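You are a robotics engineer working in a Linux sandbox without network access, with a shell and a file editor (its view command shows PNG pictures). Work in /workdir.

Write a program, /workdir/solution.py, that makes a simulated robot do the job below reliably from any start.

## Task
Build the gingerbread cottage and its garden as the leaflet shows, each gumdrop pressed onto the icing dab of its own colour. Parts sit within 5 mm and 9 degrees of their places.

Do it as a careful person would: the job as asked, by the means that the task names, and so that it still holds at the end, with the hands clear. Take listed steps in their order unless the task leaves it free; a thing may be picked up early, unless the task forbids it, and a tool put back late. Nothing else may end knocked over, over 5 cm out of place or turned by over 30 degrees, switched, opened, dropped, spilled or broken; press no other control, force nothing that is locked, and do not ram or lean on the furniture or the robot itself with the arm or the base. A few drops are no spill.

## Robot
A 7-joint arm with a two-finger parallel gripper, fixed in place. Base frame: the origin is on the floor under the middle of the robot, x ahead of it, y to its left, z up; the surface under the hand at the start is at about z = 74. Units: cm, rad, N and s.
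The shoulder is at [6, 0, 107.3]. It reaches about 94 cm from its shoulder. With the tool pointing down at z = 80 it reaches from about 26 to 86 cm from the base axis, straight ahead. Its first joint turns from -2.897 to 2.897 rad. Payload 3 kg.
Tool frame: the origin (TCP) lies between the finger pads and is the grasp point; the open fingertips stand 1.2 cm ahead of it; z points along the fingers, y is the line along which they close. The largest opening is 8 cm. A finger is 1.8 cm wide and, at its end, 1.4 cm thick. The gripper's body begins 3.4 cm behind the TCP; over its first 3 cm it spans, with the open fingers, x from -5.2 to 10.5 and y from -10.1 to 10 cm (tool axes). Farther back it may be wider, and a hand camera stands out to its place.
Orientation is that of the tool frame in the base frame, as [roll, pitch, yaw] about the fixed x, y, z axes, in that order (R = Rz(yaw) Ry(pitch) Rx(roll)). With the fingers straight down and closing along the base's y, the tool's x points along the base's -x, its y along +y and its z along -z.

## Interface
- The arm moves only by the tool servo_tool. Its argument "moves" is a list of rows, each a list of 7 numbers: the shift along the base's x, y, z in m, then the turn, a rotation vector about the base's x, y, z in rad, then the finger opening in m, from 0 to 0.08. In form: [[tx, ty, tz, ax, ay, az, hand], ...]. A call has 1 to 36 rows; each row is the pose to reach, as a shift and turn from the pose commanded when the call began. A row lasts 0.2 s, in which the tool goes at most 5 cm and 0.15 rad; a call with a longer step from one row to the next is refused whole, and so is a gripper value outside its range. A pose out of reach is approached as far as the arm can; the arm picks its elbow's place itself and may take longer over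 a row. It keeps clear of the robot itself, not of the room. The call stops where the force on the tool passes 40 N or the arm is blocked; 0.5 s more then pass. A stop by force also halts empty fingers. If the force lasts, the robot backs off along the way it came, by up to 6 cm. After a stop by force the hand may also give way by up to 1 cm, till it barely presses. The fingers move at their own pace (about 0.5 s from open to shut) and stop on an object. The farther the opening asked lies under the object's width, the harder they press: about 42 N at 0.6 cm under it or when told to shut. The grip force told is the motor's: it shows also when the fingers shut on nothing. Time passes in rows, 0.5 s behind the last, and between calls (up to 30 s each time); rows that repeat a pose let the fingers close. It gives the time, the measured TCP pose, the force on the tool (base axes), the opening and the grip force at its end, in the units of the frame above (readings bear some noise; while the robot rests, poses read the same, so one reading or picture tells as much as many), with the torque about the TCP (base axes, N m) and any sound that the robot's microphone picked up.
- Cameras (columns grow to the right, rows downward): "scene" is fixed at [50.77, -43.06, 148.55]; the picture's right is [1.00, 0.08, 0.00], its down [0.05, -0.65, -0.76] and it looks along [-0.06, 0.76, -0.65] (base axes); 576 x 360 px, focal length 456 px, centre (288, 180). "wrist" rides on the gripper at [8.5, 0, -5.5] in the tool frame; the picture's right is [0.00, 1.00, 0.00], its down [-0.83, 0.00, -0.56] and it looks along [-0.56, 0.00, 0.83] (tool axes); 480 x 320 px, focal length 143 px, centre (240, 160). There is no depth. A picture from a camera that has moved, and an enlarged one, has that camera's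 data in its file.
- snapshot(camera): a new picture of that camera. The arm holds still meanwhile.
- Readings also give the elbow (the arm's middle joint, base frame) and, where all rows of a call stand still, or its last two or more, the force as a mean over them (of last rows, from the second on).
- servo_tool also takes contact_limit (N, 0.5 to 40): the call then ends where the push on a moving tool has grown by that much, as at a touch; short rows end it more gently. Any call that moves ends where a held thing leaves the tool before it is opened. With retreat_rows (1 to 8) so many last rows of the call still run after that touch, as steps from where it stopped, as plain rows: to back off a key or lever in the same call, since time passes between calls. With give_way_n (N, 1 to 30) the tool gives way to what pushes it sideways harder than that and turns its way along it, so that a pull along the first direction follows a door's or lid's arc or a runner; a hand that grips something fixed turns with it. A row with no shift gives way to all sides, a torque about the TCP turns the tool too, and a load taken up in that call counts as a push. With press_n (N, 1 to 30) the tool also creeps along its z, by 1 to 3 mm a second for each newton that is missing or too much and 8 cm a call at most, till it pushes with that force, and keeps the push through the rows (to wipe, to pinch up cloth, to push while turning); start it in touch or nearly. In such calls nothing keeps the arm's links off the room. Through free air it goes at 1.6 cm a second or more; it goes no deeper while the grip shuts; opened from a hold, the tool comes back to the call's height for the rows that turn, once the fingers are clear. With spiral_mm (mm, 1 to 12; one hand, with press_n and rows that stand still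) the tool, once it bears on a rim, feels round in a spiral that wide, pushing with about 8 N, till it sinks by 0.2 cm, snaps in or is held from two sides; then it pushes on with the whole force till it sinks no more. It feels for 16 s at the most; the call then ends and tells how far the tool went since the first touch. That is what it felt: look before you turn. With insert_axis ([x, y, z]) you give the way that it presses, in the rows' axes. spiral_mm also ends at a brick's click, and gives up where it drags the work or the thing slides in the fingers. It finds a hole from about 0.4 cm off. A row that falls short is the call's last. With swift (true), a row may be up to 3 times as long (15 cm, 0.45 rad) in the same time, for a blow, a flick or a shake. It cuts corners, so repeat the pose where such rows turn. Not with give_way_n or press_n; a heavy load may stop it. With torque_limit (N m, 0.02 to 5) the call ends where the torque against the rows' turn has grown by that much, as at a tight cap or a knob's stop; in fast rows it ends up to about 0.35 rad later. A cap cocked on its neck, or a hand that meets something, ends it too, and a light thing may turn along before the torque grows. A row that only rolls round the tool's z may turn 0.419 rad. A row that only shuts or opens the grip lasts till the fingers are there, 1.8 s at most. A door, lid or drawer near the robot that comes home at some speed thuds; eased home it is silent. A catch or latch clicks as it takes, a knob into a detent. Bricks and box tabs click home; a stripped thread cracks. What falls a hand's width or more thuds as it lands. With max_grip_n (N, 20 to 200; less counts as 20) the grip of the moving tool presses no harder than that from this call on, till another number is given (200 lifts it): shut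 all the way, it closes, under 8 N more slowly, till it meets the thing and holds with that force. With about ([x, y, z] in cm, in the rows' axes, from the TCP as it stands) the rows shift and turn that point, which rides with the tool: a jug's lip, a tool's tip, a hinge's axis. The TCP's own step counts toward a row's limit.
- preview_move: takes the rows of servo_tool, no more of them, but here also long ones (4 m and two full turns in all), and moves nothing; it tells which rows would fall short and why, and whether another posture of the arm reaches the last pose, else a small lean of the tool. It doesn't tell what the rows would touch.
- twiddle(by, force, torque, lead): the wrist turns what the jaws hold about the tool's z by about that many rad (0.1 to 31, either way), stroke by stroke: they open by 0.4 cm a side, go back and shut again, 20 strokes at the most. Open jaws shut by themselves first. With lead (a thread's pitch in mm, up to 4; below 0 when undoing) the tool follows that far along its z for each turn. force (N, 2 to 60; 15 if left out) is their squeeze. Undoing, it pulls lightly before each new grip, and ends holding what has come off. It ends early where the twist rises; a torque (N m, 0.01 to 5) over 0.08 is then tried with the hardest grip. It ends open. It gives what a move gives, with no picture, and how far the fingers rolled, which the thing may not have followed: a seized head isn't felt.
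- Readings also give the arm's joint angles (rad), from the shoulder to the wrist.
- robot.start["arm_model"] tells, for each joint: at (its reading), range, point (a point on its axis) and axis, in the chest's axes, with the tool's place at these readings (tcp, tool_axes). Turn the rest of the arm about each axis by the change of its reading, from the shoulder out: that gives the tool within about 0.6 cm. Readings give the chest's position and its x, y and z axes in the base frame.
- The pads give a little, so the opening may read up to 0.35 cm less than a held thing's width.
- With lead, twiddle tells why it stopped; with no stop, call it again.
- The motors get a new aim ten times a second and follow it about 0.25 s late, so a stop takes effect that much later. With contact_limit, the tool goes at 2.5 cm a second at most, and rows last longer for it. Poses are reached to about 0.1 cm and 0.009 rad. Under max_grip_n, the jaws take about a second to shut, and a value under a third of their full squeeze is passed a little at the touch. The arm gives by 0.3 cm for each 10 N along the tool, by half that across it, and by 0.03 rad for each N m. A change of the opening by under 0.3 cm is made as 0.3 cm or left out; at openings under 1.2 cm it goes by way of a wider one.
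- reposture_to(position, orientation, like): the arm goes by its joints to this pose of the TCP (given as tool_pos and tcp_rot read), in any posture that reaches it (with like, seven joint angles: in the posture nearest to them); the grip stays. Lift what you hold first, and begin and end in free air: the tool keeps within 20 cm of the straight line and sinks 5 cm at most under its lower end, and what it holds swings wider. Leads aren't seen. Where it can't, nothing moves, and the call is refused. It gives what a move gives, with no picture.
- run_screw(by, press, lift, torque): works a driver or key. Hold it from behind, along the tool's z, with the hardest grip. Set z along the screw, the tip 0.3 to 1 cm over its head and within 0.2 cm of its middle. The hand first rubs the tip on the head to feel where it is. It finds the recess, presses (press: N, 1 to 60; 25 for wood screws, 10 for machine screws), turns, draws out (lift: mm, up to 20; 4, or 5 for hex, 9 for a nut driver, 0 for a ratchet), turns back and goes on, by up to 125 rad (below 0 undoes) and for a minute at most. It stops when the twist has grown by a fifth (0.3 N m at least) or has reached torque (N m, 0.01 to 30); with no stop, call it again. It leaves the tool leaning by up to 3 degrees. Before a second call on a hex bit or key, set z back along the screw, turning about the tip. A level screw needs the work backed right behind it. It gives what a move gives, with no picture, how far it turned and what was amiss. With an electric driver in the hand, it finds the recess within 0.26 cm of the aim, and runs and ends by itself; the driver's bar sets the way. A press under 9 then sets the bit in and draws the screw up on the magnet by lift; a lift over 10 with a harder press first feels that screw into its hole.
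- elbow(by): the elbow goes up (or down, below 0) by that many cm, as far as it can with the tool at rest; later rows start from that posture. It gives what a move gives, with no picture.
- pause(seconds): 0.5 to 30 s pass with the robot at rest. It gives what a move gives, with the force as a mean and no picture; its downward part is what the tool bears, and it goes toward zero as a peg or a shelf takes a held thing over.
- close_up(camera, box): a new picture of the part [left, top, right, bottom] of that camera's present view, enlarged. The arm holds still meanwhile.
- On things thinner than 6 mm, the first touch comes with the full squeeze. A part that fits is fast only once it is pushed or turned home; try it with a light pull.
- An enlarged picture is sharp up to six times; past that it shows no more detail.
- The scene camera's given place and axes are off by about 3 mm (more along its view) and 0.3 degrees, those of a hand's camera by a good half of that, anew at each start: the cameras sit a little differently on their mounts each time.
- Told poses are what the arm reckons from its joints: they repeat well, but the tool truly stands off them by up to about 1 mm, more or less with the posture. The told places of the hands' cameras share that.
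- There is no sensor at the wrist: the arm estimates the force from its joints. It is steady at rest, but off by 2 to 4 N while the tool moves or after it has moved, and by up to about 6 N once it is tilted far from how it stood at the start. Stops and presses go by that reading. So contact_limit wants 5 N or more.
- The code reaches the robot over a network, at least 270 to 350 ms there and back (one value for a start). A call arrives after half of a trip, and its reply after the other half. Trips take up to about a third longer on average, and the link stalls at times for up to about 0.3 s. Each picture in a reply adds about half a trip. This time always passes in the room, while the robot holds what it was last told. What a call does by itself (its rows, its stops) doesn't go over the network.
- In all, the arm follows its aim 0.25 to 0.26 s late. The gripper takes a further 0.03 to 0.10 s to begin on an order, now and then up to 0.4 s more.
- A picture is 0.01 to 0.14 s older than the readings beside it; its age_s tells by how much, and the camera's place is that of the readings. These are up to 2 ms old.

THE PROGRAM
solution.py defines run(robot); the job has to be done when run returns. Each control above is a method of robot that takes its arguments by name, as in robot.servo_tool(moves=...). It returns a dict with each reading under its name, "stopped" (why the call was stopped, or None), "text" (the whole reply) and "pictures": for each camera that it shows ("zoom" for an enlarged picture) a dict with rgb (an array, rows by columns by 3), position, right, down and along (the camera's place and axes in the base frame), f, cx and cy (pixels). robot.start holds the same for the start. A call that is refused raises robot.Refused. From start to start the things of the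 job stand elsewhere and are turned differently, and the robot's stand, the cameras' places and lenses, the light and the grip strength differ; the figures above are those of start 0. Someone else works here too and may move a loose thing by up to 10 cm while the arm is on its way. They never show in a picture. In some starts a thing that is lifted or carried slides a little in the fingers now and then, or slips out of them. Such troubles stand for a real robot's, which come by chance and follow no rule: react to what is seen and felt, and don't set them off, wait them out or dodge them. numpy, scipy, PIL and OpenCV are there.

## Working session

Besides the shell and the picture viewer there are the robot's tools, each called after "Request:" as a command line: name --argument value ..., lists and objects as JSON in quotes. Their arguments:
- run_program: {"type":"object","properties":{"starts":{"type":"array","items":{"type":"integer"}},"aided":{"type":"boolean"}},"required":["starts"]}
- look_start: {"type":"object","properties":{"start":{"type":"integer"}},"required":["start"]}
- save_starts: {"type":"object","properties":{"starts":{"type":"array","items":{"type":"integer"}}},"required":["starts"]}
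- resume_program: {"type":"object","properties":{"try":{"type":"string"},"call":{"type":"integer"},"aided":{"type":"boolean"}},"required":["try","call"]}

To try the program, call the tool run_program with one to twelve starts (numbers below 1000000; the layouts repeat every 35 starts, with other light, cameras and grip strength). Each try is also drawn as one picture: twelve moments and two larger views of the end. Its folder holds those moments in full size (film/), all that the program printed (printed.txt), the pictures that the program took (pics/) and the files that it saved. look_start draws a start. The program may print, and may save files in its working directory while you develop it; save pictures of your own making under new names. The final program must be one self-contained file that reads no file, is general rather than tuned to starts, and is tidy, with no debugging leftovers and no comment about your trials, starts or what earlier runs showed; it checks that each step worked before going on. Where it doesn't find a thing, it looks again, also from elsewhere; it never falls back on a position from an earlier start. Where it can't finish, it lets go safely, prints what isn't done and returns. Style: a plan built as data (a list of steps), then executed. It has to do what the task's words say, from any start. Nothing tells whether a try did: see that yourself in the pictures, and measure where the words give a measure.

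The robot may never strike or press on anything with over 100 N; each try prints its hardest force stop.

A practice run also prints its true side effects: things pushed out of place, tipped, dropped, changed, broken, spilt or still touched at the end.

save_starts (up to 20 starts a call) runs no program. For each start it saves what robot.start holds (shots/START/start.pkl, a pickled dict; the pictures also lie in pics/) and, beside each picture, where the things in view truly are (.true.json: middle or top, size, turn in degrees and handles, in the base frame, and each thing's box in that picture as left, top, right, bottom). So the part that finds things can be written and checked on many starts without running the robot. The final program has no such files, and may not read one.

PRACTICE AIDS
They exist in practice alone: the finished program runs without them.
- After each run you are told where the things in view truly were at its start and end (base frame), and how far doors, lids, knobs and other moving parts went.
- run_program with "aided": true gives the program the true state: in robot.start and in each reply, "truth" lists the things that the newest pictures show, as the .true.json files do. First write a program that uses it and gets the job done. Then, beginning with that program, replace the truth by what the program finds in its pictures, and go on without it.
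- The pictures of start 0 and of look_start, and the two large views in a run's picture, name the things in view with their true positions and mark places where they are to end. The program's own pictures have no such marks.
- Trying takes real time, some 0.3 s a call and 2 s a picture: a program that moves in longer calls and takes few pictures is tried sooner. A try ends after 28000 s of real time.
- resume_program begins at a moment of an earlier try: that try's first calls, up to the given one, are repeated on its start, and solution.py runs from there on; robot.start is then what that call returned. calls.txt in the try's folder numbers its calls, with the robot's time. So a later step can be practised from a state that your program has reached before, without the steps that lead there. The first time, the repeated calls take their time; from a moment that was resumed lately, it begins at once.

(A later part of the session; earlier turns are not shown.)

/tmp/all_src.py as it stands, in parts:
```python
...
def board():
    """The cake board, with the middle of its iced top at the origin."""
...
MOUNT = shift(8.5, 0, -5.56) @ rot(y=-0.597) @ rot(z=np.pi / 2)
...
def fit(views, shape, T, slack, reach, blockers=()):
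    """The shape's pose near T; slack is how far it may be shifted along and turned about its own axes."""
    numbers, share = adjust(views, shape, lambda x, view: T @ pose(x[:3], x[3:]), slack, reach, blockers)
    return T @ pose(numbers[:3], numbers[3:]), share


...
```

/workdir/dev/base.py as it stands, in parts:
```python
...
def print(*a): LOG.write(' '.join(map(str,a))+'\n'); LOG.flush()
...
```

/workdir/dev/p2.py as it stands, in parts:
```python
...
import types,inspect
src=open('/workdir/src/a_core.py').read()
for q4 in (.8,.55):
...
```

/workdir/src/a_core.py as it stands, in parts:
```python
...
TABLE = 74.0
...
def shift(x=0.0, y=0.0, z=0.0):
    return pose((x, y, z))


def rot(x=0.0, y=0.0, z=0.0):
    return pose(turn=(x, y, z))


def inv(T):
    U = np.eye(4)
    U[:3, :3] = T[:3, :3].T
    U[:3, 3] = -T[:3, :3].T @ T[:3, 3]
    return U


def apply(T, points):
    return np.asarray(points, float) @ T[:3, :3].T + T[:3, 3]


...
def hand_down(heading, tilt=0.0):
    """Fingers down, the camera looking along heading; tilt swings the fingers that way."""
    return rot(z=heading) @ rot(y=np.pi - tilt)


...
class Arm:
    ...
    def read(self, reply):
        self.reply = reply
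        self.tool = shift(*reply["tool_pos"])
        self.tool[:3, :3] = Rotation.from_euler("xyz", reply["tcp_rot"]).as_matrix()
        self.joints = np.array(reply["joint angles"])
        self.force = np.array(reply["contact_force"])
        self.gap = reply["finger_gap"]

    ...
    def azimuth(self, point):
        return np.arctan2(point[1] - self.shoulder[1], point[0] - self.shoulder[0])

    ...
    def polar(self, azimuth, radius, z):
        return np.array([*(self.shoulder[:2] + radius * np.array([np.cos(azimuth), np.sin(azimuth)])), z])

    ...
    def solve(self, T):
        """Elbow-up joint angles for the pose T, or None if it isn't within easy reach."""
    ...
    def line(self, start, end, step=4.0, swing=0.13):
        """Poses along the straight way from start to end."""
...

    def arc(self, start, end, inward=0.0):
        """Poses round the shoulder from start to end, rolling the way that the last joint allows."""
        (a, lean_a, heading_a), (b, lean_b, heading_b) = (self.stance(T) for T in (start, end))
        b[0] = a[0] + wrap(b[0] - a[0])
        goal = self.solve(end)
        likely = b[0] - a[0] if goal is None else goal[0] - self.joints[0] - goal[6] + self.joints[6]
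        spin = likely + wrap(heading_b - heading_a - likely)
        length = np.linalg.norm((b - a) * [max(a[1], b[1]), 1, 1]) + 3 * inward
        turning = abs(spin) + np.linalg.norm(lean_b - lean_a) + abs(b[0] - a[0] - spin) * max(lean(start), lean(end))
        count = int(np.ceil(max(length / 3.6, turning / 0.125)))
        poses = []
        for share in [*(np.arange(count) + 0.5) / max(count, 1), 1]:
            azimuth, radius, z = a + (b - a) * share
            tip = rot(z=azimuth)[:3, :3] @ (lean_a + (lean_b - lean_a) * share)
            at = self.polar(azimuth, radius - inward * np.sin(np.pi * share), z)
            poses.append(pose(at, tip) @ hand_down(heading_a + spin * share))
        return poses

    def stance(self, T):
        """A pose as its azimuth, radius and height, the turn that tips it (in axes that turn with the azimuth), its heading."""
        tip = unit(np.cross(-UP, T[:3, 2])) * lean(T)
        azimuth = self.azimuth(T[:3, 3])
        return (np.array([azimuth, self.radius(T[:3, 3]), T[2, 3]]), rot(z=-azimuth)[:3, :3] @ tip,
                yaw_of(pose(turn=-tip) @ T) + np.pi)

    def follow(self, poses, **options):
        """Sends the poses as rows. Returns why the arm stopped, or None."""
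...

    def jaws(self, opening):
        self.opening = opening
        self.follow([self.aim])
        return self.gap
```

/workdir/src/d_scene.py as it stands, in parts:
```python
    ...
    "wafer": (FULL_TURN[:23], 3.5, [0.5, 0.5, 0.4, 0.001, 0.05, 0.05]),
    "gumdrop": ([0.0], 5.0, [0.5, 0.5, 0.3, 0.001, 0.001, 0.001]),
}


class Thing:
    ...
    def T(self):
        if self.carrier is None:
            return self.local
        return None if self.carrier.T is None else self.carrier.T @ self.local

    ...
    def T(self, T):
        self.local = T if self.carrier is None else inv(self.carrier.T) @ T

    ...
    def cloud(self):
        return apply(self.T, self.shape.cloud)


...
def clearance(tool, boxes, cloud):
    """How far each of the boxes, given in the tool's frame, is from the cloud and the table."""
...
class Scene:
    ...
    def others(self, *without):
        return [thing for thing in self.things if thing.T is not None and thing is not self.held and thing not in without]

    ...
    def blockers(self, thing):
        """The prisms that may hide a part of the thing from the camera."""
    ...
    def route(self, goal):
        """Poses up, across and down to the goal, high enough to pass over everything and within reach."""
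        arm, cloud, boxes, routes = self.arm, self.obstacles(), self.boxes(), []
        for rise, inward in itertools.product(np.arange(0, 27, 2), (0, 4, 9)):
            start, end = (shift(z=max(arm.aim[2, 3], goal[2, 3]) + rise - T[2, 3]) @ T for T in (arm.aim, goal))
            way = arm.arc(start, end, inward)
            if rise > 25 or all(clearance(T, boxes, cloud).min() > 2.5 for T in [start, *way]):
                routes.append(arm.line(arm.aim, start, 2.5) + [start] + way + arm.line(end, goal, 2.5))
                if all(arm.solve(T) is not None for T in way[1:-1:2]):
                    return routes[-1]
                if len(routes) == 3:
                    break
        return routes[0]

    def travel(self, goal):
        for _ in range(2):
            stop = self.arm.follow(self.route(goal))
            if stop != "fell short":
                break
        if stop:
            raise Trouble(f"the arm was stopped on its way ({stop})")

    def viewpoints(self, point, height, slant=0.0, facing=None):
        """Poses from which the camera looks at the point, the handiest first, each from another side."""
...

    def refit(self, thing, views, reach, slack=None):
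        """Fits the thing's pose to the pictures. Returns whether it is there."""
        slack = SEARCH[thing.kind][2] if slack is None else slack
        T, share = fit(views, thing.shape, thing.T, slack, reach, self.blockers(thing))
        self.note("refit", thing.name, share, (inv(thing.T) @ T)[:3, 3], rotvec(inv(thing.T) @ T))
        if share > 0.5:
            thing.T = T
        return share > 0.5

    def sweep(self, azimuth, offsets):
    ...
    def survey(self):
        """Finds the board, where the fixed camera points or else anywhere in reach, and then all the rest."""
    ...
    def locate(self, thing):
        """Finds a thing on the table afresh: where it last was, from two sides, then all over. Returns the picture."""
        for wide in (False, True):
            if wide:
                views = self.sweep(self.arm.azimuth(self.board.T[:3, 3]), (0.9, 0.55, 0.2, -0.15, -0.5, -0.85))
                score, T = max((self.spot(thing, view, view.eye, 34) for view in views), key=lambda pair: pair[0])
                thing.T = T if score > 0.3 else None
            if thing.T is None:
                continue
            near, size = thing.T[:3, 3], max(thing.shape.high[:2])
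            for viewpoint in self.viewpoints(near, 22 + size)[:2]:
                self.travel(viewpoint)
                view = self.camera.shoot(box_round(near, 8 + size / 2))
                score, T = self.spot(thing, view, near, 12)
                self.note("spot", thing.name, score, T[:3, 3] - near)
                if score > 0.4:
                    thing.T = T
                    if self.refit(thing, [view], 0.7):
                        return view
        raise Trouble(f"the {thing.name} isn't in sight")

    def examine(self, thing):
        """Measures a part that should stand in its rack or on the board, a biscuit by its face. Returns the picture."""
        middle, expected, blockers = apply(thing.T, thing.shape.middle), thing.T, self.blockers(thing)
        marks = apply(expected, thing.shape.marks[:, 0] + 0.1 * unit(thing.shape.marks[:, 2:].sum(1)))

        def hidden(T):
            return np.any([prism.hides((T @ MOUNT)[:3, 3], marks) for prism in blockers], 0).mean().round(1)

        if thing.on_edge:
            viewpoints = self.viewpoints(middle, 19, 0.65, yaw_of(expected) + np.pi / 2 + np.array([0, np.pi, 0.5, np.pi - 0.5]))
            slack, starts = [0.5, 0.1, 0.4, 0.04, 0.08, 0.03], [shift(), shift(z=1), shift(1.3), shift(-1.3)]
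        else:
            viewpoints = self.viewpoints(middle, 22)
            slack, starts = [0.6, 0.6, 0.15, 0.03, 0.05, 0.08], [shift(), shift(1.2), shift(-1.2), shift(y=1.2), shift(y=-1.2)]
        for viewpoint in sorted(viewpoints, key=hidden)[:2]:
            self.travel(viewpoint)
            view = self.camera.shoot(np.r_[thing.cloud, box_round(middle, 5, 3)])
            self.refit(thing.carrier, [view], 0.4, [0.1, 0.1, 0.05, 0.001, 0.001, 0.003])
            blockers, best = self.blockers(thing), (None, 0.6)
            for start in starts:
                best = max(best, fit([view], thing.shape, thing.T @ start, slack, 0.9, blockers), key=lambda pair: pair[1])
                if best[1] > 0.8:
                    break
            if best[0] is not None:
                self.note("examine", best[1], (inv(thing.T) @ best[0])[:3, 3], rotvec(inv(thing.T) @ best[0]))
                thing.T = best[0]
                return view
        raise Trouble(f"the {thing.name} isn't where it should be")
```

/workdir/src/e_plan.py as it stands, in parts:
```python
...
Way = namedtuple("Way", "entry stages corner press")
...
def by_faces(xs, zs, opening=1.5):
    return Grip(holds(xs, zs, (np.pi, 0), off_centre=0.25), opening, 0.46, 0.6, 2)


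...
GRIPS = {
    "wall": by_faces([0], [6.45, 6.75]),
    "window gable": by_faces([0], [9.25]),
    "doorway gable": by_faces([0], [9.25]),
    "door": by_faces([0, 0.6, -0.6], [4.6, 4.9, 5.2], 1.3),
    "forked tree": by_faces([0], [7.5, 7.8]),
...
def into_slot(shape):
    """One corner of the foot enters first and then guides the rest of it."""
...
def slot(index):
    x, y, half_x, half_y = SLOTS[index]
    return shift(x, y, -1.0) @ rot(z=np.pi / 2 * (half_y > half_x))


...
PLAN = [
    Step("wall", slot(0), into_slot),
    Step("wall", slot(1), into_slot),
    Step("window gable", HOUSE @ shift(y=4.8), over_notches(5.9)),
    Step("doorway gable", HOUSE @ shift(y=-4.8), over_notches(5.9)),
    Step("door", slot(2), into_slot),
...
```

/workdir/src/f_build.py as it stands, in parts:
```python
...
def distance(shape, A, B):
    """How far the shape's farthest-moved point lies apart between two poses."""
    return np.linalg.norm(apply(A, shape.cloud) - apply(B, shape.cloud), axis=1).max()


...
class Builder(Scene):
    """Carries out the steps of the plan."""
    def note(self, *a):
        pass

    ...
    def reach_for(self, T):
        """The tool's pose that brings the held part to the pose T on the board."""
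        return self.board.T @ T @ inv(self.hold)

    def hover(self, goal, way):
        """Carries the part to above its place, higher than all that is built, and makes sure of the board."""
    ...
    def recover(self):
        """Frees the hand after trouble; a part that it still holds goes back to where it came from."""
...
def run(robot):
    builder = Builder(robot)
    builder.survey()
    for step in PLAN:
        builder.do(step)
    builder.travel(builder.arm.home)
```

```bash
cd /workdir && cat src/e_plan.py src/f_build.py dev/main.py
```

```text
# ------------------------------------------------------------------ the plan

Grip = namedtuple("Grip", "holds opening squeeze width turns")
Way = namedtuple("Way", "entry stages corner press")
Step = namedtuple("Step", "part goal way")

LEANS = np.arange(-5, 6) * 0.15


def holds(xs, zs, headings=(np.pi,), tilts=LEANS, rolls=(0,), cost=0.0, off_centre=0.015):
    """Poses of the tool in a part's axes, with the pads' middle at x, z; the first of each is the best liked."""
    return [(cost + off_centre * x ** 2 + 0.3 * abs(z - zs[0]) + 2 * abs(roll),
             shift(x, 0, z) @ hand_down(heading, tilt) @ rot(x=roll) @ shift(z=-0.3))
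            for x, z, heading, tilt, roll in itertools.product(xs, zs, headings, tilts, rolls)]


def by_faces(xs, zs, opening=1.5):
    return Grip(holds(xs, zs, (np.pi, 0), off_centre=0.25), opening, 0.46, 0.6, 2)


# opening and squeeze: what the jaws are asked for; width: of the part between them; turns: ways round that it is the same
GRIPS = {
    "wall": by_faces([0], [6.45, 6.75]),
    "window gable": by_faces([0], [9.25]),
    "doorway gable": by_faces([0], [9.25]),
    "door": by_faces([0, 0.6, -0.6], [4.6, 4.9, 5.2], 1.3),
    "forked tree": by_faces([0], [7.5, 7.8]),
    "pointed tree": by_faces([0], [8.2]),
    "fence": by_faces([0, 0.75, -0.75, 1.5, -1.5, 2.2, -2.2], [3.2, 3.55, 3.9]),
    "roof": Grip(holds([0], [1.85], tilts=LEANS + 0.05) + holds([0], [1.85], tilts=LEANS - 0.05)
                 + holds([0], [2.0], (np.pi / 2,), cost=0.3), 2.5, 1.44, 1.66, 2),
    "wafer": Grip(holds([0, 2.5, -2.5, 4.5, -4.5], [1.3, 1.5], rolls=(0, 0.13, -0.13, 0.24, -0.24)), 2.4, 1.2, 1.4, 2),
    **{colour + " gumdrop": Grip(holds([0], [1.42, 1.65]), 3.2, 1.75, 2.0, 24) for colour in DABS},
}


def into_slot(shape):
    """One corner of the foot enters first and then guides the rest of it."""
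    reach = np.abs(shape.cloud[shape.cloud[:, 2] < 0.1, 0]).max()
    slant = np.clip(0.42 / reach, 0.08, 0.22)

    def corner(inward, height, tilt):
        return shift(reach - inward, 0, height) @ rot(y=tilt) @ shift(-reach)

    level = [corner(-0.02, 0.6, slant), corner(-0.07, 0.6, slant / 2), corner(-0.07, 0.6, 0), shift(z=0.06)]
    return Way(corner(0.3, 1.35, slant), [[corner(0.3, 0.6, slant)], level], np.array([reach, 0, 0]), False)


def over_notches(depth):
    return lambda shape: Way(shift(z=depth + 0.6), [[shift(z=depth / 2), shift(z=0.15)]], None, False)


def onto_rests(shape):
    return Way(shift(z=1.5), [[np.eye(4)]], None, False)


def onto_icing(shape):
    return Way(shift(z=1.2), [[shift(z=0.05)]], None, True)


def slot(index):
    x, y, half_x, half_y = SLOTS[index]
    return shift(x, y, -1.0) @ rot(z=np.pi / 2 * (half_y > half_x))


def roof(side):
    """A panel on the gables' slopes, a hair above them and short of the stops at the eaves."""
    return HOUSE @ rot(z=side) @ shift(6.56, 0, 4.48) @ rot(y=np.radians(40)) @ shift(-4.25, 0, 0.08)


HOUSE = shift(-4.5, 3.5)
PLAN = [
    Step("wall", slot(0), into_slot),
    Step("wall", slot(1), into_slot),
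    Step("window gable", HOUSE @ shift(y=4.8), over_notches(5.9)),
    Step("doorway gable", HOUSE @ shift(y=-4.8), over_notches(5.9)),
    Step("door", slot(2), into_slot),
    Step("roof", roof(0), onto_rests),
    Step("roof", roof(np.pi), onto_rests),
    Step("wafer", HOUSE @ shift(z=10.15) @ rot(z=np.pi / 2), onto_rests),
    Step("forked tree", slot(3), into_slot),
    Step("pointed tree", slot(3) @ shift(z=1.0) @ rot(z=np.pi / 2), over_notches(7.0)),
    Step("fence", slot(4), into_slot),
    Step("fence", slot(5), into_slot),
    *(Step(colour + " gumdrop", shift(*DABS[colour], 0.3), onto_icing) for colour in ("red", "yellow", "green", "purple")),
]


# ------------------------------------------------------------------ building

NUDGES = (0, 0, 0.04, -0.04, 0.02, -0.02, 0.08, -0.08, 0.06, -0.06)


def distance(shape, A, B):
    """How far the shape's farthest-moved point lies apart between two poses."""
    return np.linalg.norm(apply(A, shape.cloud) - apply(B, shape.cloud), axis=1).max()


def stance(thing):
    """The thing's pose once the fingers have closed on it, which stands a leaning biscuit up."""
    T = thing.T
    return T @ rot(x=-np.arctan2(T[2, 1], T[2, 2])) if thing.on_edge else T


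def ways_round(thing):
    turns = GRIPS[thing.name].turns
    return [rot(z=2 * np.pi * k / turns) for k in range(turns)]


def awkwardness(tools, boxes, cloud):
    """What speaks against coming down to these poses of the hand: its lean and all that is near it."""
    tools = [shift(z=7) @ tools[0], shift(z=3) @ tools[0], *tools]
    room = np.min([clearance(T, boxes, cloud) for T in tools], 0)
    fingers, body = room[:8].min(), room[8:].min()
    return lean(tools[-1]) ** 2 + 3 * max(0, 0.5 - fingers) ** 2 + 2 * max(0, 1 - body) ** 2 + 5 * (body < 0.25)


class Builder(Scene):
    """Carries out the steps of the plan."""

    def note(self, *a):
        pass

    def around(self, thing, T):
        """The points of all other things near the pose T."""
        cloud = self.obstacles(thing)
        return cloud[np.linalg.norm((cloud - T[:3, 3])[:, :2], axis=1) < 24]

    def within_reach(self, *tools):
        return all(self.arm.solve(shift(z=rise) @ T) is not None for T in tools for rise in (0, 9))

    def choose(self, thing, step, failed):
        """The hold, and the ways round of the part and of its place, that suit both taking and placing it best."""
        grip, way = GRIPS[thing.name], step.way(thing.shape)
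        boxes, body = hand_boxes(grip.opening), np.c_[thing.shape.low, thing.shape.high].reshape(1, 6)
        starts = [stance(thing) @ turn for turn in ways_round(thing)]
        goals = [self.board.T @ step.goal @ turn for turn in ways_round(thing)]
        at_start, at_goal = self.around(thing, starts[0]), self.around(thing, goals[0])
        built = [other for other in self.others(thing) if other.carrier is self.board]
        crowding = [20 * max(0, 0.4 - min([clearance(goal @ way.entry, body, other.cloud)[0] for other in built], default=1))
                    for goal in goals]
        prisms = [prism for other in built for prism in other.shape.placed(other.T)]

        def taking(k, G):
            tool = starts[k] @ G
            return awkwardness([tool], boxes, at_start) + sum(abs(tool[:3, 1] @ T[:3, 1]) > 0.9 for T in failed), [tool]

        def placing(k, G):
            entry = goals[k] @ way.entry
            cost = awkwardness([entry @ G, goals[k] @ G], boxes, at_goal) + crowding[k]
            if way.corner is not None:
                eye, corner = (entry @ G @ MOUNT)[:3, 3], apply(entry, [way.corner * 1.05])
                cost += 0.5 * any(prism.hides(eye, corner)[0] for prism in prisms + thing.shape.placed(entry))
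                cost += 0.3 * (1 - unit(eye - corner[0])[2])
            return cost, [entry @ G, goals[k] @ G]

        def cheapest(rate, G, limit):
            for (cost, tools), k in sorted(((rate(k, G), k) for k in range(grip.turns)), key=lambda option: option[0][0]):
                if cost < limit and self.within_reach(*tools):
                    return cost, k
            return np.inf, 0

        best = (12.0, None, 0, 0)
        for cost, G in sorted(grip.holds, key=lambda hold: hold[0] + lean(hold[1]) ** 2):
            if cost + lean(G) ** 2 < best[0]:
                take, start = cheapest(taking, G, best[0] - cost)
                place, goal = cheapest(placing, G, best[0] - cost - take) if take < np.inf else (np.inf, 0)
                if place < np.inf:
                    best = (cost + take + place, G, start, goal)
        cost, G, start, goal = best
        if G is None:
            raise Trouble(f"the {thing.name} can't be reached")
        self.note("choose", thing.name, cost, G[:3, 3], G[2, 0], G[0, 0])
        return G, ways_round(thing)[start], step.goal @ ways_round(thing)[goal]

    def take(self, thing, step, failed):
        """Finds the part, grips and lifts it. Returns its place on the board, the way round that suits the grip."""
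        arm, grip = self.arm, GRIPS[thing.name]
        overview = self.locate(thing.carrier or thing)
        if thing.carrier and failed:
            overview = self.examine(thing)
        G, turn, goal = self.choose(thing, step, failed)
        thing.T = thing.T @ turn
        self.travel(shift(z=3.5) @ stance(thing) @ G)
        if thing.on_edge:
            arm.jaws(0.0)
        arm.jaws(grip.opening)
        view = self.camera.shoot(thing.cloud)
        if not (self.refit(thing, [view], 0.7, [0.4, 0.2, 0.05, 0.03, 0.004, 0.02]) if thing.on_edge
                else self.refit(thing, [view], 0.6) and self.refit(thing, [overview, view], 0.4)):
            raise Trouble(f"the {thing.name} has been moved")
        tool = stance(thing) @ G
        mouth = shift(*(thing.T @ G - tool)[:3, 3]) @ tool
        arm.move(shift(z=3) @ mouth, shift(z=2) @ mouth, step=1.5)
        failed.append(tool)
        if arm.move(mouth, tool, step=0.6, contact_limit=8):
            raise Trouble(f"the fingers met something beside the {thing.name}")
        self.held, self.hold, self.gripped, self.origin = thing, inv(G), inv(G), stance(thing)
        arm.jaws(grip.squeeze)
        self.note("gripped", arm.gap, arm.reply["finger_force"])
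        if abs(arm.gap - grip.width) > 0.105 + 0.05 * grip.width:
            self.let_go()
            raise Trouble(f"the fingers missed the {thing.name}")
        arm.move(shift(z=0.5) @ arm.aim, shift(z=3.5) @ arm.aim, step=1.0)
        self.check_grip()
        return goal

    def has_hold(self):
        grip = GRIPS[self.held.name]
        return self.arm.gap > (grip.squeeze + grip.width) / 2 - 0.01

    def check_grip(self):
        if not self.has_hold():
            raise Trouble(f"the {self.held.name} has slipped out of the fingers")

    def let_go(self):
        self.arm.jaws(GRIPS[self.held.name].opening)
        self.held = None
        self.arm.move(shift(z=0.6) @ self.arm.aim, shift(z=4) @ self.arm.aim, step=1.2)

    def sight(self, goal, corner=None, reach=0.25):
        """Measures the board and the part in the fingers together. Returns the part's pose on the board."""
        self.check_grip()
        thing, T = self.held, self.arm.aim @ self.hold
        views = [self.camera.shoot(np.r_[apply(T, thing.shape.cloud), box_round((self.board.T @ goal)[:3, 3], 9)])]
        if corner is not None:
            views.append(self.camera.shoot(box_round(apply(T, corner), 1.5)))
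        self.board_seen = self.refit(self.board, views, reach, np.array([1, 1, 0.4, 0.005, 0.005, 0.025]) * reach / 2)
        blockers = self.blockers(thing)

        def measure(hold, slack):
            numbers, share = adjust(views, thing.shape, lambda x, view: view.tool @ pose(x[:3], x[3:]) @ hold, slack, 0.6, blockers)
            return share, pose(numbers[:3], numbers[3:]) @ hold

        share, hold = measure(self.gripped, [0.12, 0.02, 0.08, 0.004, 0.008, 0.004])
        self.note("sight", self.board_seen, share, (hold @ inv(self.gripped))[:3, 3], rotvec(hold @ inv(self.gripped)), distance(thing.shape, hold, self.gripped))
        if share < 0.75 or distance(thing.shape, hold, self.gripped) > 0.25:
            for turn in (0, 0.12, -0.12, 0.25, -0.25, 0.4, -0.4):
                other = measure(rot(y=turn) @ self.gripped, [0.4, 0.03, 0.4, 0.004, 0.08, 0.004])
                if other[0] > max(0.6, share + (0.08 if turn else -0.02)):
                    share, hold = other
                if share > 0.85:
                    break
            self.note("slid", share, (hold @ inv(self.gripped))[:3, 3], rotvec(hold @ inv(self.gripped)))
            self.gripped = hold
        self.hold = hold
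        return inv(self.board.T) @ views[0].tool @ hold

    def reach_for(self, T):
        """The tool's pose that brings the held part to the pose T on the board."""
        return self.board.T @ T @ inv(self.hold)

    def hover(self, goal, way):
        """Carries the part to above its place, higher than all that is built, and makes sure of the board."""
        tallest = max(other.cloud[:, 2].max() for other in self.others() if self.board in (other, other.carrier))
        rise = max(3, tallest + 1.5 - apply(self.board.T @ goal @ way.entry, self.held.shape.cloud)[:, 2].min())
        for _ in range(2):
            self.travel(self.reach_for(shift(z=rise) @ goal @ way.entry))
            self.sight(goal, reach=0.7)
            if self.board_seen:
                return
            self.locate(self.board)

    def seat(self, goal, way):
        """Lines the held part up over its place and brings it in stage by stage, anew wherever it doesn't follow."""
        arm, shape = self.arm, self.held.shape
        boxes, cloud = hand_boxes(GRIPS[self.held.name].opening), self.around(self.held, self.board.T @ goal)
        for nudge in NUDGES:
            aim = goal @ shift(y=nudge)
            for _ in range(3):
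                tools = [self.reach_for(aim @ way.entry), self.reach_for(aim)]
                if min(clearance(T, boxes, cloud)[8:].min() for T in tools) < 0.1 or not self.within_reach(*tools):
                    raise Trouble(f"the {self.held.name} has shifted too far in the fingers")
                arm.move(shift(z=0.6) @ tools[0], step=1.5)
                arm.move(tools[0], step=0.3)
                T = self.sight(goal, way.corner)
                self.note("entry", nudge, (inv(aim @ way.entry) @ T)[:3, 3], distance(shape, T, aim @ way.entry))
                if distance(shape, T, aim @ way.entry) < 0.2:
                    break
            for stage, poses in [(stage, [self.reach_for(aim @ P) for P in stage for _ in range(2)]) for stage in way.stages]:
                stop = arm.move(*poses, step=0.4, contact_limit=9)
                T = self.sight(goal)
                off = distance(shape, T, aim @ stage[-1])
                self.note("stage", stop and "STOP", off, (inv(aim @ stage[-1]) @ T)[:3, 3], arm.force)
                if off > (0.45 if stage is way.stages[-1] else 0.25):
                    break
            else:
                return
            arm.move(shift(z=max(0.3, (aim @ way.entry)[2, 3] + 0.5 - T[2, 3])) @ arm.aim, step=0.6)
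        raise Trouble(f"the {self.held.name} doesn't go into its place")

    def inspect(self, thing, goal):
        """Makes sure that the part that has been let go sits in its place."""
        thing.carrier, thing.local = self.board, goal
        self.examine(thing)
        error = inv(goal) @ thing.local
        off, turned = np.linalg.norm(apply(error, thing.shape.middle) - thing.shape.middle), np.linalg.norm(rotvec(error))
        self.note("inspect", off, turned)
        if off > 0.38 or turned > 0.12:
            raise Trouble(f"the {thing.name} doesn't sit in its place")

    def press(self, thing):
        """Pushes on the gumdrop's top with the shut fingers, a little harder each time, until it snaps fast."""
        arm, top = self.arm, shift(*apply(thing.T, thing.shape.high[2] * UP))
        boxes, cloud, heading = hand_boxes(0.0), self.around(thing, top), arm.stance(arm.aim)[2]
        options = [(0.02 * abs(turn), top @ hand_down(heading + turn, tilt) @ shift(-0.58 * np.sign(tilt), 0, -1.2))
                   for turn in np.arange(-12, 12) * np.pi / 12 for tilt in LEANS]
        options.sort(key=lambda option: option[0] + awkwardness([shift(z=-0.2) @ option[1]], boxes, cloud))
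        tool = next((T for _, T in options if self.within_reach(T)), None)
        if tool is None:
            raise Trouble(f"the {thing.name} can't be reached")
        arm.jaws(0.0)
        self.travel(shift(z=1.5) @ tool)
        arm.move(shift(z=0.3) @ tool, step=0.6)
        arm.heard = ""
        for depth in np.arange(0.3, 2.0, 0.15):
            arm.move(shift(z=-depth) @ tool, shift(z=-depth) @ tool, step=0.15)
            self.note("press", lean(tool), depth, arm.force, arm.tool[2, 3] - tool[2, 3])
            if "snap" in arm.heard or arm.force[2] > 34 or arm.tool[2, 3] < tool[2, 3] - 0.7:
                break
        arm.move(shift(z=0.5) @ tool, shift(z=4) @ tool, step=1.2)
        if "snap" not in arm.heard:
            raise Trouble(f"the {thing.name} doesn't snap on")

    def recover(self):
        """Frees the hand after trouble; a part that it still holds goes back to where it came from."""
        arm, thing = self.arm, self.held
        arm.move(shift(z=2) @ arm.aim, step=1.0)
        if thing and self.has_hold():
            tool = self.origin @ inv(self.hold)
            self.travel(shift(z=3) @ tool)
            arm.move(shift(z=0.1) @ tool, step=0.5, contact_limit=8)
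        if thing:
            if not thing.carrier:
                thing.T = shift(*(arm.aim[:3, 3] - thing.T[:3, 3])[:2]) @ thing.T
            self.let_go()

    def do(self, step):
        """Carries out one step, starting it afresh after trouble."""
        thing = next(thing for thing in self.things if thing.name == step.part and not thing.placed)
        way, failed = step.way(thing.shape), []
        for attempts_left in range(5, -1, -1):
            try:
                goal = self.take(thing, step, failed)
                self.hover(goal, way)
                self.seat(goal, way)
                self.let_go()
                self.inspect(thing, goal)
                if way.press:
                    self.press(thing)
                thing.placed, thing.local = True, goal
                return
            except Trouble as trouble:
                self.note("trouble", trouble)
                self.recover()
                if not attempts_left:
                    raise


def run(robot):
    builder = Builder(robot)
    builder.survey()
    for step in PLAN:
        builder.do(step)
    builder.travel(builder.arm.home)

# ---- dev hook
import pickle, traceback, copy, time as _time
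_LOG=open('log.txt','w')
def _f(x):
    if isinstance(x,(np.ndarray,np.floating,float)): return str(np.round(x,3).tolist()).replace(', ',' ')
    return str(x)
class Spy:
    def __init__(s,r): s._r=r; s.start=r.start; s.Refused=r.Refused; s.n=0; s.now=r.start.get('truth',[]); s.rec=[('start',{},s.slim(r.start))]
    def slim(s,rep):
        rep=dict(rep); rep['pictures']={k:{a:b for a,b in p.items() if a!='rgb'} for k,p in rep.get('pictures',{}).items()}; return rep
    def __getattr__(s,k):
        f=getattr(s._r,k)
        def g(**kw):
            rep=f(**kw); s.n+=1; s.rec.append((k,kw,s.slim(rep)))
            if rep.get('truth'): s.now=rep['truth']
            for l in rep['text'].split('\n'):
                if 'heard' in l: log('SOUND',l[-100:])
            if rep.get('stopped'): log('STOP',str(rep['stopped'])[:100],rep['contact_force'])
            return rep
        return g
SPY=None
def log(*a): _LOG.write(f'{SPY.n if SPY else 0} '+' '.join(_f(x) for x in a)+'\n'); _LOG.flush()
Builder.note=lambda self,*a: log(*a)
Scene.note=lambda self,*a: log(*a)
_do=Builder.do
def _do2(self,step):
    log('=== STEP',step.part,'clock',self.arm.reply['clock'])
    SPY.states[SPY.n]=(PLAN_INDEX(step),[(t.name,None if t.carrier is None else self.things.index(t.carrier),t.local) for t in self.things],self.camera.white,self.camera.amend,self.arm.aim,self.arm.opening)
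    return _do(self,step)
PLAN_INDEX=lambda step:[k for k,s in enumerate(PLAN) if s is step][0]
Builder.do=_do2
_run=run
def run(robot):
    global SPY
    SPY=Spy(robot); SPY.states={}
    try: _run(SPY)
    except Exception: log('EXC',traceback.format_exc()[-900:])
    finally:
        log('END clock',SPY.rec[-1][2].get('clock')); pickle.dump((SPY.rec,SPY.states),open('rec.pkl','wb')); pickle.dump(SPY.shots,open('shots.pkl','wb'))
_init=Builder.__init__
def _init2(self,robot):
    _init(self,robot); SPY.b=self; SPY.shots={}
Builder.__init__=_init2
_shoot=Camera.shoot
def _shoot2(self,points):
    v=_shoot(self,points); b=SPY.b
    SPY.shots[SPY.n]=([(t.name,None if t.carrier is None else b.things.index(t.carrier),t.local) for t in b.things],None if b.held is None else b.things.index(b.held),b.hold,self.white,self.amend,b.arm.aim,b.arm.gap)
    return v
Camera.shoot=_shoot2
```

```bash
cd /workdir && ls . dev runs 2>/dev/null | head -100; cat dev/sum.py dev/v1.py dev/lib.py dev/p1.py dev/r3.py
```

```text
.:
__pycache__
dev
mk.sh
pics
runs
shots
solution.py
src
start0
stats.py

dev:
an.py
an2.py
an3.py
an4.py
an5.py
an6.py
b1.py
b2.py
b3.py
b4.py
base.py
c1.py
c2.py
cal1.py
cal2.py
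cal3.py
col1.py
d1.py
d2.py
d3.py
ds.py
f1.py
f2.py
first2.py
hook.py
lib.py
main.py
mont.py
o1.py
o2.py
o3.py
o4.py
p1.py
p2.py
q1.py
r1.py
r2.py
r3.py
res.sh
rp.py
sum.py
t1.py
t2.py
t3.py
t4.py
t5.py
t6.py
tools.py
v1.py
x_press.py

runs:
003_start3
004_start3
005_start20
006_start20
007_start20
008_start20
009_start20
010_start20
011_start20
011_start26
011_start27
012_start20
013_start1
013_start20
013_start55
014_start20
014_start55
015_start20
016_start20
016_start55
016_start90
017_start1
017_start16
017_start19
017_start26
017_start27
017_start7
018_start20
019_start1
019_start19
019_start26
019_start27
019_start45
019_start57
019_start64
import sys,glob,re
for d in sorted(glob.glob(f'/workdir/runs/{sys.argv[1]}*')):
    o=d.split('/')[-1]+':'; P=None
    for l in open(d+'/log.txt'):
        w=l.split()
        if len(w)<2 or not w[0].isdigit(): continue
        n=w[0]
        if w[1]=='===': o+=f' |{n} '+''.join(x[:3] for x in w[3:w.index('clock')][:1])+' '
        elif w[1]=='stage': o+=('s' if w[2]=='None' else 'S')
        elif w[1]=='entry': o+='e'
        elif w[1]=='slid': o+='~'
        elif w[1]=='sight' and w[2]=='False': o+='B'
        elif w[1]=='inspect':
            if float(w[2])>.22 or float(w[3])>.06: o+=f'({float(w[2]):.2f} r{float(w[3]):.2f})'
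        elif w[1]=='trouble': o+=f'<{n} '+' '.join(w[2:])[:70].replace('the ','')+'>'
        elif w[1]=='SOUND': o+=f'!' if 'snap' in l else f'<{n} {l.strip().split("SOUND")[1][-40:]}>'
        elif w[1]=='press': P=l
        elif w[1]=='STOP' and 'as much as was asked' not in l: o+=f'<{n} STOP {l.split(":")[1][:32] if ":" in l else l[:50]}>'
        elif w[1]=='EXC': o+=' EXC '+[x for x in open(d+'/log.txt').read().split('EXC')[1].split('\n') if x.strip()][-2][-80:]
        elif w[1]=='END': o+=f' END {n}'
    p=open(d+'/printed.txt').read().strip()
    print(o+('\n   PRINTED: '+p[-300:] if p else ''))
from rp import *
def show(run,ns,cols=4,scale=.8,k=1):
    S=shots(run); ims=[]; tags=[]
    for n in ns:
        nx=min([m for m in S if m>n] or [n]); b,v=at(run,n); b2,_=at(run,nx); items=[]
        if b.held:
            i=b.things.index(b.held); same=b2.held is not None and b2.things.index(b2.held)==i
            items.append((b.held.shape,v.tool@(b2.hold if same else b.hold),b.blockers(b.held)))
        items.append((b.board.shape,b2.board.T,b.blockers(b.board)))
        for t in b2.things[2:]:
            if t is not b2.held and t.T is not None and not(b.held and b.things.index(b.held)==b2.things.index(t)) and np.linalg.norm((t.T-v.tool)[:2,3])<4 and t.kind!='rack': items.append((t.shape,t.T,b2.blockers(t)))
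        ims.append(overlay(v,items,k) if OV else np.clip(v.rgb*200,0,255).astype(np.uint8)); tags.append(n)
    sheet(ims,cols,tags,scale)
OV=True
if __name__=='__main__':
    run=sys.argv[1]; a=sys.argv[2:]
    if 'raw' in a: OV=False; a.remove('raw')
    S=sorted(shots(run)); ns=[]
    for x in a:
        if '-' in x: lo,hi=map(int,x.split('-')); ns+=[n for n in S if lo<=n<=hi]
        else: ns.append(int(x))
    show(run,ns,cols=min(4,len(ns)) if len(ns)>4 else 2,scale=.75 if len(ns)>4 else 1.3)
import glob,sys
sys.path.insert(0,'/workdir/dev')
_src=''.join(open(f).read() for f in sorted(glob.glob('/workdir/src/*.py')))
open('/tmp/all_src.py','w').write(_src)
exec(compile(_src,'/tmp/all_src.py','exec'))
from ds import *
np.set_printoptions(precision=3,suppress=True,linewidth=170)
MOUNT0=np.eye(4); MOUNT0[:3,:3]=Rotation.from_matrix(np.array([[0,1,0],[-.827,0,-.5622],[-.5622,0,.827]]).T).as_matrix(); MOUNT0[:3,3]=[8.5,0,-5.5]
STARTS=[38,48,60,63,67,49]
WHITE={38:[212,203,188],48:[195,189,184],60:[181,186,187],63:[215,212,204],67:[198,206,205],49:[200,197,191]}
def V(d,s,amend=np.eye(4)): return View(d['pic'],np.array(WHITE[s],float),amend,d['gap'])
def overlay(v,items,k=2):
    im=cv2.resize(np.clip(v.rgb*200,0,255).astype(np.uint8),None,fx=k,fy=k,interpolation=cv2.INTER_CUBIC)
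    for shape,T,*bl in items:
        sg=trace(v,shape,T,.1,bl[0] if bl else ())
        if not sg: continue
        g,w=misfit(v,sg,T,.03); uv=(v.project(apply(T,sg['points']))+.5)*k-.5
        for p,gg,ww,o in zip(uv,g,w,sg['outline']):
            cv2.circle(im,(int(round(p[0]*4)),int(round(p[1]*4))),4,((0,255,0) if o else (0,255,255)) if abs(gg)<3.5 and ww>.01 else (255,0,255) if o else (0,0,255),-1,shift=2)
    return im
def tpose(t,name=None):
    z=t['foot_top_z'][0] if 'board' not in t['name'] else 76
    return shift(*t['centre'][:2],z)@rot(z=np.radians(t['yaw']+90*('wafer' in t['name'])))
NAMES={'gingerbread side wall':'wall','window gable':'window gable','doorway gable':'doorway gable','gingerbread fence':'fence','red gingerbread door':'door','pointed tree half':'pointed tree','forked tree half':'forked tree','gingerbread roof panel':'roof','wafer roll':'wafer','iced cake board':'board'}
def nm(t): return NAMES.get(t['name'],t['name'])
from lib import *
import time, json
os=__import__('os'); os.chdir('/workdir')
from o3 import tr
class R0: pass
def scene(s):
    r=R0(); r.start=pickle.load(open(f'/workdir/shots/{s}/start.pkl','rb')); b=Builder(r); T=tr(s)
    b.board.T=tpose([t for t in T if 'board' in t['name']][0])
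    for rack in [t for t in b.things if t.kind=='rack']:
        names=[n for n,y in RACKS[rack.name]]; L=[t for t in T if nm(t) in names]
        c=np.mean([t['centre'] for t in L],0); F=shift(c[0],c[1],74)@rot(z=np.radians(L[0]['yaw']))
        k=[t for t in L if nm(t) in('doorway gable','forked tree')][0]; y=dict(RACKS[rack.name])[nm(k)]
        if apply(inv(F),k['centre'])[1]*y<0: F=F@rot(z=np.pi)
        rack.T=F
    used=[]
    for th in b.things:
        if th.kind in('roof','wafer','gumdrop'):
            L=[t for t in T if nm(t)==th.name and t not in used]
            if L: th.T=tpose(L[0]); used.append(L[0])
            else: th.T=shift(*b.arm.polar(b.arm.azimuth(b.board.T[:3,3])-.8,60,74))
    az=b.arm.azimuth(b.board.T[:3,3]); u=np.array([np.cos(az),np.sin(az),0]); far=(b.board.cloud@u).max()
    p=b.board.T[:3,3]+u*(far-b.board.T[:3,3]@u+3); b.leaflet.T=shift(p[0],p[1],74)@rot(z=az-np.pi/2)
    v=View(r.start['pictures']['scene'],np.array([200,200,195.]),np.eye(4),8); v.hand=[]
    icing=apply(b.board.T, np.mgrid[-13:13.1, -10:10.1, 0:1].reshape(3, -1).T); w=np.array([200,200,195.])*np.median(v.sample(v.project(icing)[None])[0],0)
    v=View(r.start['pictures']['scene'],w,np.eye(4),8); v.hand=[]
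    foot = Prism("paper", rectangle(-21, 21, 0, 4), -0.3, 0, b.leaflet.shape.prisms[0].frame)
    sc,F=search(v,[foot],b.arm.polar(az,b.arm.radius(b.board.T[:3,3])+24,74),12,az-np.pi/2+np.arange(-5,6)*.14,1.5)
    F,q=fit([v],b.leaflet.shape,F,[2,2,.05,.003,.003,.1],2); b.lq=q
    if q>.5: b.leaflet.T=F
    return b
if __name__=='__main__':
  for s in map(int,sys.argv[1:]):
    b=scene(s); o=f'{s}({b.lq:.1f}):'
    for step in PLAN:
        th=next(t for t in b.things if t.name==step.part and t.carrier is not b.board); t0=time.time()
        try: G,turn,goal=b.choose(th,step,[])
        except Trouble as e: o+=f' {e} r={b.arm.radius(th.T[:3,3]):.0f} rel={np.degrees(wrap(yaw_of(th.T)-b.arm.azimuth(th.T[:3,3]))):.0f}'; th.carrier,th.local,th.placed=b.board,step.goal,True; continue
        way=step.way(th.shape); bx=hand_boxes(GRIPS[th.name].opening); cl=b.obstacles(th)
        c1=clearance(th.T@turn@G,bx,cl); c2=np.min([clearance(b.board.T@goal@P@G,bx,cl) for P in (way.entry,np.eye(4))],0)
        tl=np.arccos(-G[2,2]*.99999)*np.sign(G[2,0])
        if (th.name=="fence" or min(c1[8:].min(),c2[8:].min())<.6 or min(c1[:8].min(),c2[:8].min())<0): o+=f' {th.name[:5]}[{tl:.2f}{"" if G[0,0]>0 else "far"} {c1[:8].min():.1f}/{c1[8:].min():.1f} {c2[:8].min():.1f}/{c2[8:].min():.1f}'+(f' x{G[0,3]:.1f}' if th.name in('fence','door') else '')+(f' t{time.time()-t0:.0f}' if time.time()-t0>8 else '')+']'
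        th.carrier,th.local,th.placed=b.board,goal,True
    print(o,flush=True)
from rp import *
for run in ('030_start70','030_start71','030_start74','030_start76','030_start79','028_start38','028_start50','028_start61','028_start68'):
    S=sorted(shots(run)); n=19; b,v=at(run,n); b2,_=at(run,min(m for m in S if m>n)); rack=b.things[2]; rack.T=b2.things[2].T; o=run
    for flip in (0,1):
        sh=[]
        for t in b.things:
            if t.carrier is rack:
                sh.append(fit([v],t.shape,t.T,[0.3,0.2,0.05,0.02,0.004,0.02],0.5,b.blockers(t))[1])
        o+=f' {np.round(sh,2)} {np.mean(sh):.2f}'; rack.T=rack.T@rot(z=np.pi)
    print(o)
```

View /workdir/start0/pics/000_scene.png

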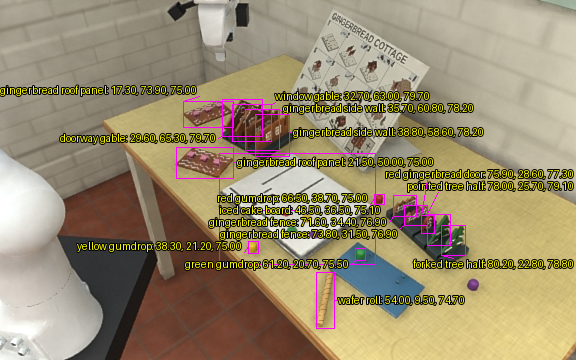

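```bash
cd /workdir && cp -r src /tmp/src_030 && python3 - <<'EOF'
import re
def sub(path,a,b,count=1):
    s=open(path).read()
    assert a in s,(path,a)
    open(path,'w').write(s.replace(a,b,count))
A,D,E,F='src/a_core.py','src/d_scene.py','src/e_plan.py','src/f_build.py'
# ---- arc: roll direction from the real goal
sub(A,'''    def arc(self, start, end, inward=0.0):
        """Poses round the shoulder from start to end, rolling the way that the last joint allows."""''','''    def arc(self, start, end, joints, inward):
        """Poses round the shoulder from start to end, rolling the way that leads to the joint angles."""''')
sub(A,'''        goal = self.solve(end)
        likely = b[0] - a[0] if goal is None else goal[0] - self.joints[0] - goal[6] + self.joints[6]
''','''        likely = b[0] - a[0] - (0 if joints is None else joints[6] - self.joints[6])
''')
sub(A,'''    def jaws(self, opening):''','''    def raise_elbow(self):
        """Brings back an elbow that has wandered off sideways."""
        if abs(self.joints[2]) > 0.6:
            self.read(self.robot.elbow(by=30))
            self.aim, self.trust = self.tool.copy(), 0.0

    def jaws(self, opening):''')
sub(D,'''        for rise, inward in itertools.product(np.arange(0, 27, 2), (0, 4, 9)):
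            start, end = (shift(z=max(arm.aim[2, 3], goal[2, 3]) + rise - T[2, 3]) @ T for T in (arm.aim, goal))
            way = arm.arc(start, end, inward)
            if rise > 25 or all(clearance(T, boxes, cloud).min() > 2.5 for T in [start, *way]):
                routes.append(arm.line(arm.aim, start, 2.5) + [start] + way + arm.line(end, goal, 2.5))
                if all(arm.solve(T) is not None for T in way[1:-1:2]):
                    return routes[-1]
                if len(routes) == 3:
                    break
        return routes[0]

    def travel(self, goal):
        for _ in range(2):
            stop = self.arm.follow(self.route(goal))
            if stop != "fell short":
                break
        if stop:
''','''        joints = arm.solve(goal)
        for rise, inward in itertools.product(np.arange(0, 41, 2), (0, 4, 9)):
            height = min(arm.aim[2, 3], goal[2, 3]) + rise
            start, end = (shift(z=max(0, height - T[2, 3])) @ T for T in (arm.aim, goal))
            way = arm.arc(start, end, joints, inward)
            if rise == 40 or all(clearance(T, boxes, cloud).min() > 2.5 for T in [start, way[-1], *way]):
                routes.append(arm.line(arm.aim, start, 2.5) + [start] + way + arm.line(end, goal, 2.5))
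                if all(arm.solve(T) is not None for T in way[1:-1:2]):
                    return routes[-1]
                if len(routes) == 6:
                    break
        return routes[0]

    def travel(self, goal):
        for _ in range(3):
            if not self.held:
                self.arm.raise_elbow()
            stop = self.arm.follow(self.route(goal))
            if stop != "fell short":
                break
            self.note("short", self.arm.joints, (self.arm.tool - goal)[:3, 3])
            self.arm.raise_elbow()
        if stop:
''')
sub(D,'''    def refit(self, thing, views, reach, slack=None):''','''    def refit(self, thing, views, reach, slack=None, enough=0.5):''')
sub(D,'''        if share > 0.5:
            thing.T = T
        return share > 0.5
''','''        if share > enough:
            thing.T = T
        return share > enough

    def turn_right_way(self, rack, view):
        """A rack looks the same either way round, so the outlines of the biscuits in it decide."""
        def agreement(T):
            rack.T = T
            return sum(fit([view], part.shape, part.T, IN_RACK, 0.5, self.blockers(part))[1]
                       for part in self.others() if part.carrier is rack)

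        rack.T = max((rack.T, rack.T @ rot(z=np.pi)), key=agreement)
''')
sub(D,'''    "gumdrop": ([0.0], 5.0, [0.5, 0.5, 0.3, 0.001, 0.001, 0.001]),
}
''','''    "gumdrop": ([0.0], 5.0, [0.5, 0.5, 0.3, 0.001, 0.001, 0.001]),
}
IN_RACK = [0.4, 0.2, 0.05, 0.03, 0.004, 0.02]
''')
sub(D,'''                    if self.refit(thing, [view], 0.7):
                        return view
''','''                    if self.refit(thing, [view], 0.7):
                        if thing.kind == "rack":
                            self.turn_right_way(thing, view)
                        return view
''')
sub(D,'''            viewpoints = self.viewpoints(middle, 22)
            slack, starts''','''            viewpoints = self.viewpoints(middle, 19, 0.65) if thing.kind == "gumdrop" else self.viewpoints(middle, 22)
            slack, starts''')
# ---- plan
s=open(E).read()
s=s.replace('''"window gable": by_faces([0], [9.25])''','''"window gable": by_faces([0], [8.7, 9.2])''').replace('''"doorway gable": by_faces([0], [9.25])''','''"doorway gable": by_faces([0], [8.7, 9.2])''')
s=s.replace('''by_faces([0], [7.5, 7.8])''','''by_faces([0], [7.0, 7.4, 7.8])''').replace('''[1.3, 1.5], rolls''','''[1.12, 1.35], rolls''')
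a=s.index('def into_slot'); b=s.index('def slot(')
s=s[:a]+'''def into_slot(shape, goal):
    """One corner of the foot enters first and then guides the rest of it."""
    reach = np.abs(shape.cloud[shape.cloud[:, 2] < 0.1, 0]).max()
    slant = np.clip(0.42 / reach, 0.08, 0.22)

    def corner(inward, height, tilt):
        return goal @ shift(reach - inward, 0, height) @ rot(y=tilt) @ shift(-reach)

    level = [corner(-0.02, 0.6, slant), corner(-0.07, 0.6, slant / 2), corner(-0.07, 0.6, 0), shift(z=0.06) @ goal]
    return Way(corner(0.3, 1.35, slant), [[corner(0.3, 0.6, slant)], level], np.array([reach, 0, 0]), False)


def over_notches(depth):
    return lambda _, goal: Way(shift(z=depth + 0.6) @ goal, [[shift(z=depth / 2) @ goal, shift(z=0.15) @ goal]], None, False)


def onto_rests(_, goal):
    return Way(shift(z=1.7) @ goal, [[shift(z=0.22) @ goal]], None, False)


def onto_icing(_, goal):
    return Way(shift(z=1.2) @ goal, [[shift(z=0.05) @ goal]], None, True)


'''+s[b:]
s=s.replace('''"""A panel on the gables' slopes, a hair above them and short of the stops at the eaves."""''','''"""A panel on the gables' slopes, against the stops at the eaves."""''').replace('shift(-4.25, 0, 0.08)','shift(-4.15)').replace('shift(z=10.15)','shift(z=9.9)')
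open(E,'w').write(s)
# ---- build
s=open(F).read()
def r(a,b):
    global s
    assert a in s,a
    s=s.replace(a,b,1)
r('''        grip, way = GRIPS[thing.name], step.way(thing.shape)
''','''        grip = GRIPS[thing.name]
''')
r('''        at_start, at_goal''','''        ways = [step.way(thing.shape, goal) for goal in goals]
        at_start, at_goal''')
r('''min([clearance(goal @ way.entry, body, other.cloud)[0] for other in built], default=1))
                    for goal in goals]''','''min([clearance(way.entry, body, other.cloud)[0] for other in built], default=1))
                    for way in ways]''')
r('''            entry = goals[k] @ way.entry
''','''            entry, corner = ways[k].entry, ways[k].corner
''')
r('''            if way.corner is not None:
                eye, corner = (entry @ G @ MOUNT)[:3, 3], apply(entry, [way.corner * 1.05])''','''            if corner is not None:
                eye, corner = (entry @ G @ MOUNT)[:3, 3], apply(entry, [corner * 1.05])''')
r('''        self.travel(shift(z=3.5) @ stance(thing) @ G)
        if thing.on_edge:
            arm.jaws(0.0)
        arm.jaws(grip.opening)
''','''        if thing.on_edge:
            arm.jaws(0.0)
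        arm.jaws(grip.opening)
        self.travel(shift(z=3.5) @ stance(thing) @ G)
''')
r('''[view], 0.7, [0.4, 0.2, 0.05, 0.03, 0.004, 0.02]) if thing.on_edge''','''[view], 0.7, IN_RACK, 0.6) if thing.on_edge''')
r('0.105 + 0.05 * grip.width','0.05 + 0.05 * grip.width')
r('apply(self.board.T @ goal @ way.entry, self.held','apply(self.board.T @ way.entry, self.held')
r('shift(z=rise) @ goal @ way.entry','shift(z=rise) @ way.entry')
r('''            aim = goal @ shift(y=nudge)
            for _ in range(3):
                tools = [self.reach_for(aim @ way.entry), self.reach_for(aim)]
''','''            aside = shift(*nudge * goal[:3, 1])
            entry, stages = aside @ way.entry, [[aside @ T for T in stage] for stage in way.stages]
            for _ in range(3):
                tools = [self.reach_for(entry), self.reach_for(stages[-1][-1])]
''')
r('''(inv(aim @ way.entry) @ T)[:3, 3], distance(shape, T, aim @ way.entry))
                if distance(shape, T, aim @ way.entry) < 0.2:''','''(inv(entry) @ T)[:3, 3], distance(shape, T, entry))
                if distance(shape, T, entry) < 0.2:''')
r('''            for stage, poses in [(stage, [self.reach_for(aim @ P) for P in stage for _ in range(2)]) for stage in way.stages]:''','''            for stage, poses in [(stage, [self.reach_for(P) for P in stage for _ in range(2)]) for stage in stages]:''')
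r('distance(shape, T, aim @ stage[-1])','distance(shape, T, stage[-1])')
r('(inv(aim @ stage[-1]) @ T)','(inv(stage[-1]) @ T)')
r('stage is way.stages[-1]','stage is stages[-1]')
r('(aim @ way.entry)[2, 3]','entry[2, 3]')
r('''        arm.heard = ""
        for depth''','''        for depth''')
r('''        way, failed = step.way(thing.shape), []
''','''        failed, self.arm.heard = [], ""
''')
r('''                self.hover(goal, way)
''','''                way = step.way(thing.shape, goal)
                self.hover(goal, way)
''')
r('''                if way.press:
''','''                if way.press and "snap" not in self.arm.heard:
''')
a=s.index('def run(robot)')
s=s[:a]+'''def run(robot):
    builder, to_do = Builder(robot), list(PLAN)
    try:
        builder.survey()
        while to_do:
            builder.do(to_do[0])
            to_do.pop(0)
    except (Trouble, robot.Refused) as trouble:
        print(f"Stopped because {trouble}. Not done: {', '.join(step.part for step in to_do)}.")
    builder.withdraw()
'''
r('''    def do(self, step):''','''    def withdraw(self):
        """Lifts the hand well clear of everything."""
        arm = self.arm
        try:
            if self.held:
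                self.recover()
            self.travel(shift(*arm.polar(arm.azimuth(arm.aim[:3, 3]), 50, TABLE + 34)) @ hand_down(arm.stance(arm.aim)[2]))
        except (Trouble, arm.robot.Refused) as trouble:
            print(f"The hand couldn't withdraw: {trouble}.")

    def do(self, step):''')
open(F,'w').write(s)
EOF
sed -i 's/way=step.way(th.shape); bx/way=step.way(th.shape,goal); bx/; s/clearance(b.board.T@goal@P@G,bx,cl) for P in (way.entry,np.eye(4))/clearance(b.board.T@P@G,bx,cl) for P in (way.entry,goal)/' dev/p1.py
./mk.sh; cd dev && timeout 300 python3 p1.py 1 2>&1 | tail -3
```

```text
1(0.8): door[0.15far 0.0/0.4 0.3/1.0 x0.6] wafer[-0.24 -0.1/2.5 0.2/3.0] fence[0.45 0.5/2.2 1.0/0.7 x-1.6] fence[0.45 0.8/2.5 1.0/0.9 x-1.6] red g[0.30 0.5/2.6 0.8/0.5]
```

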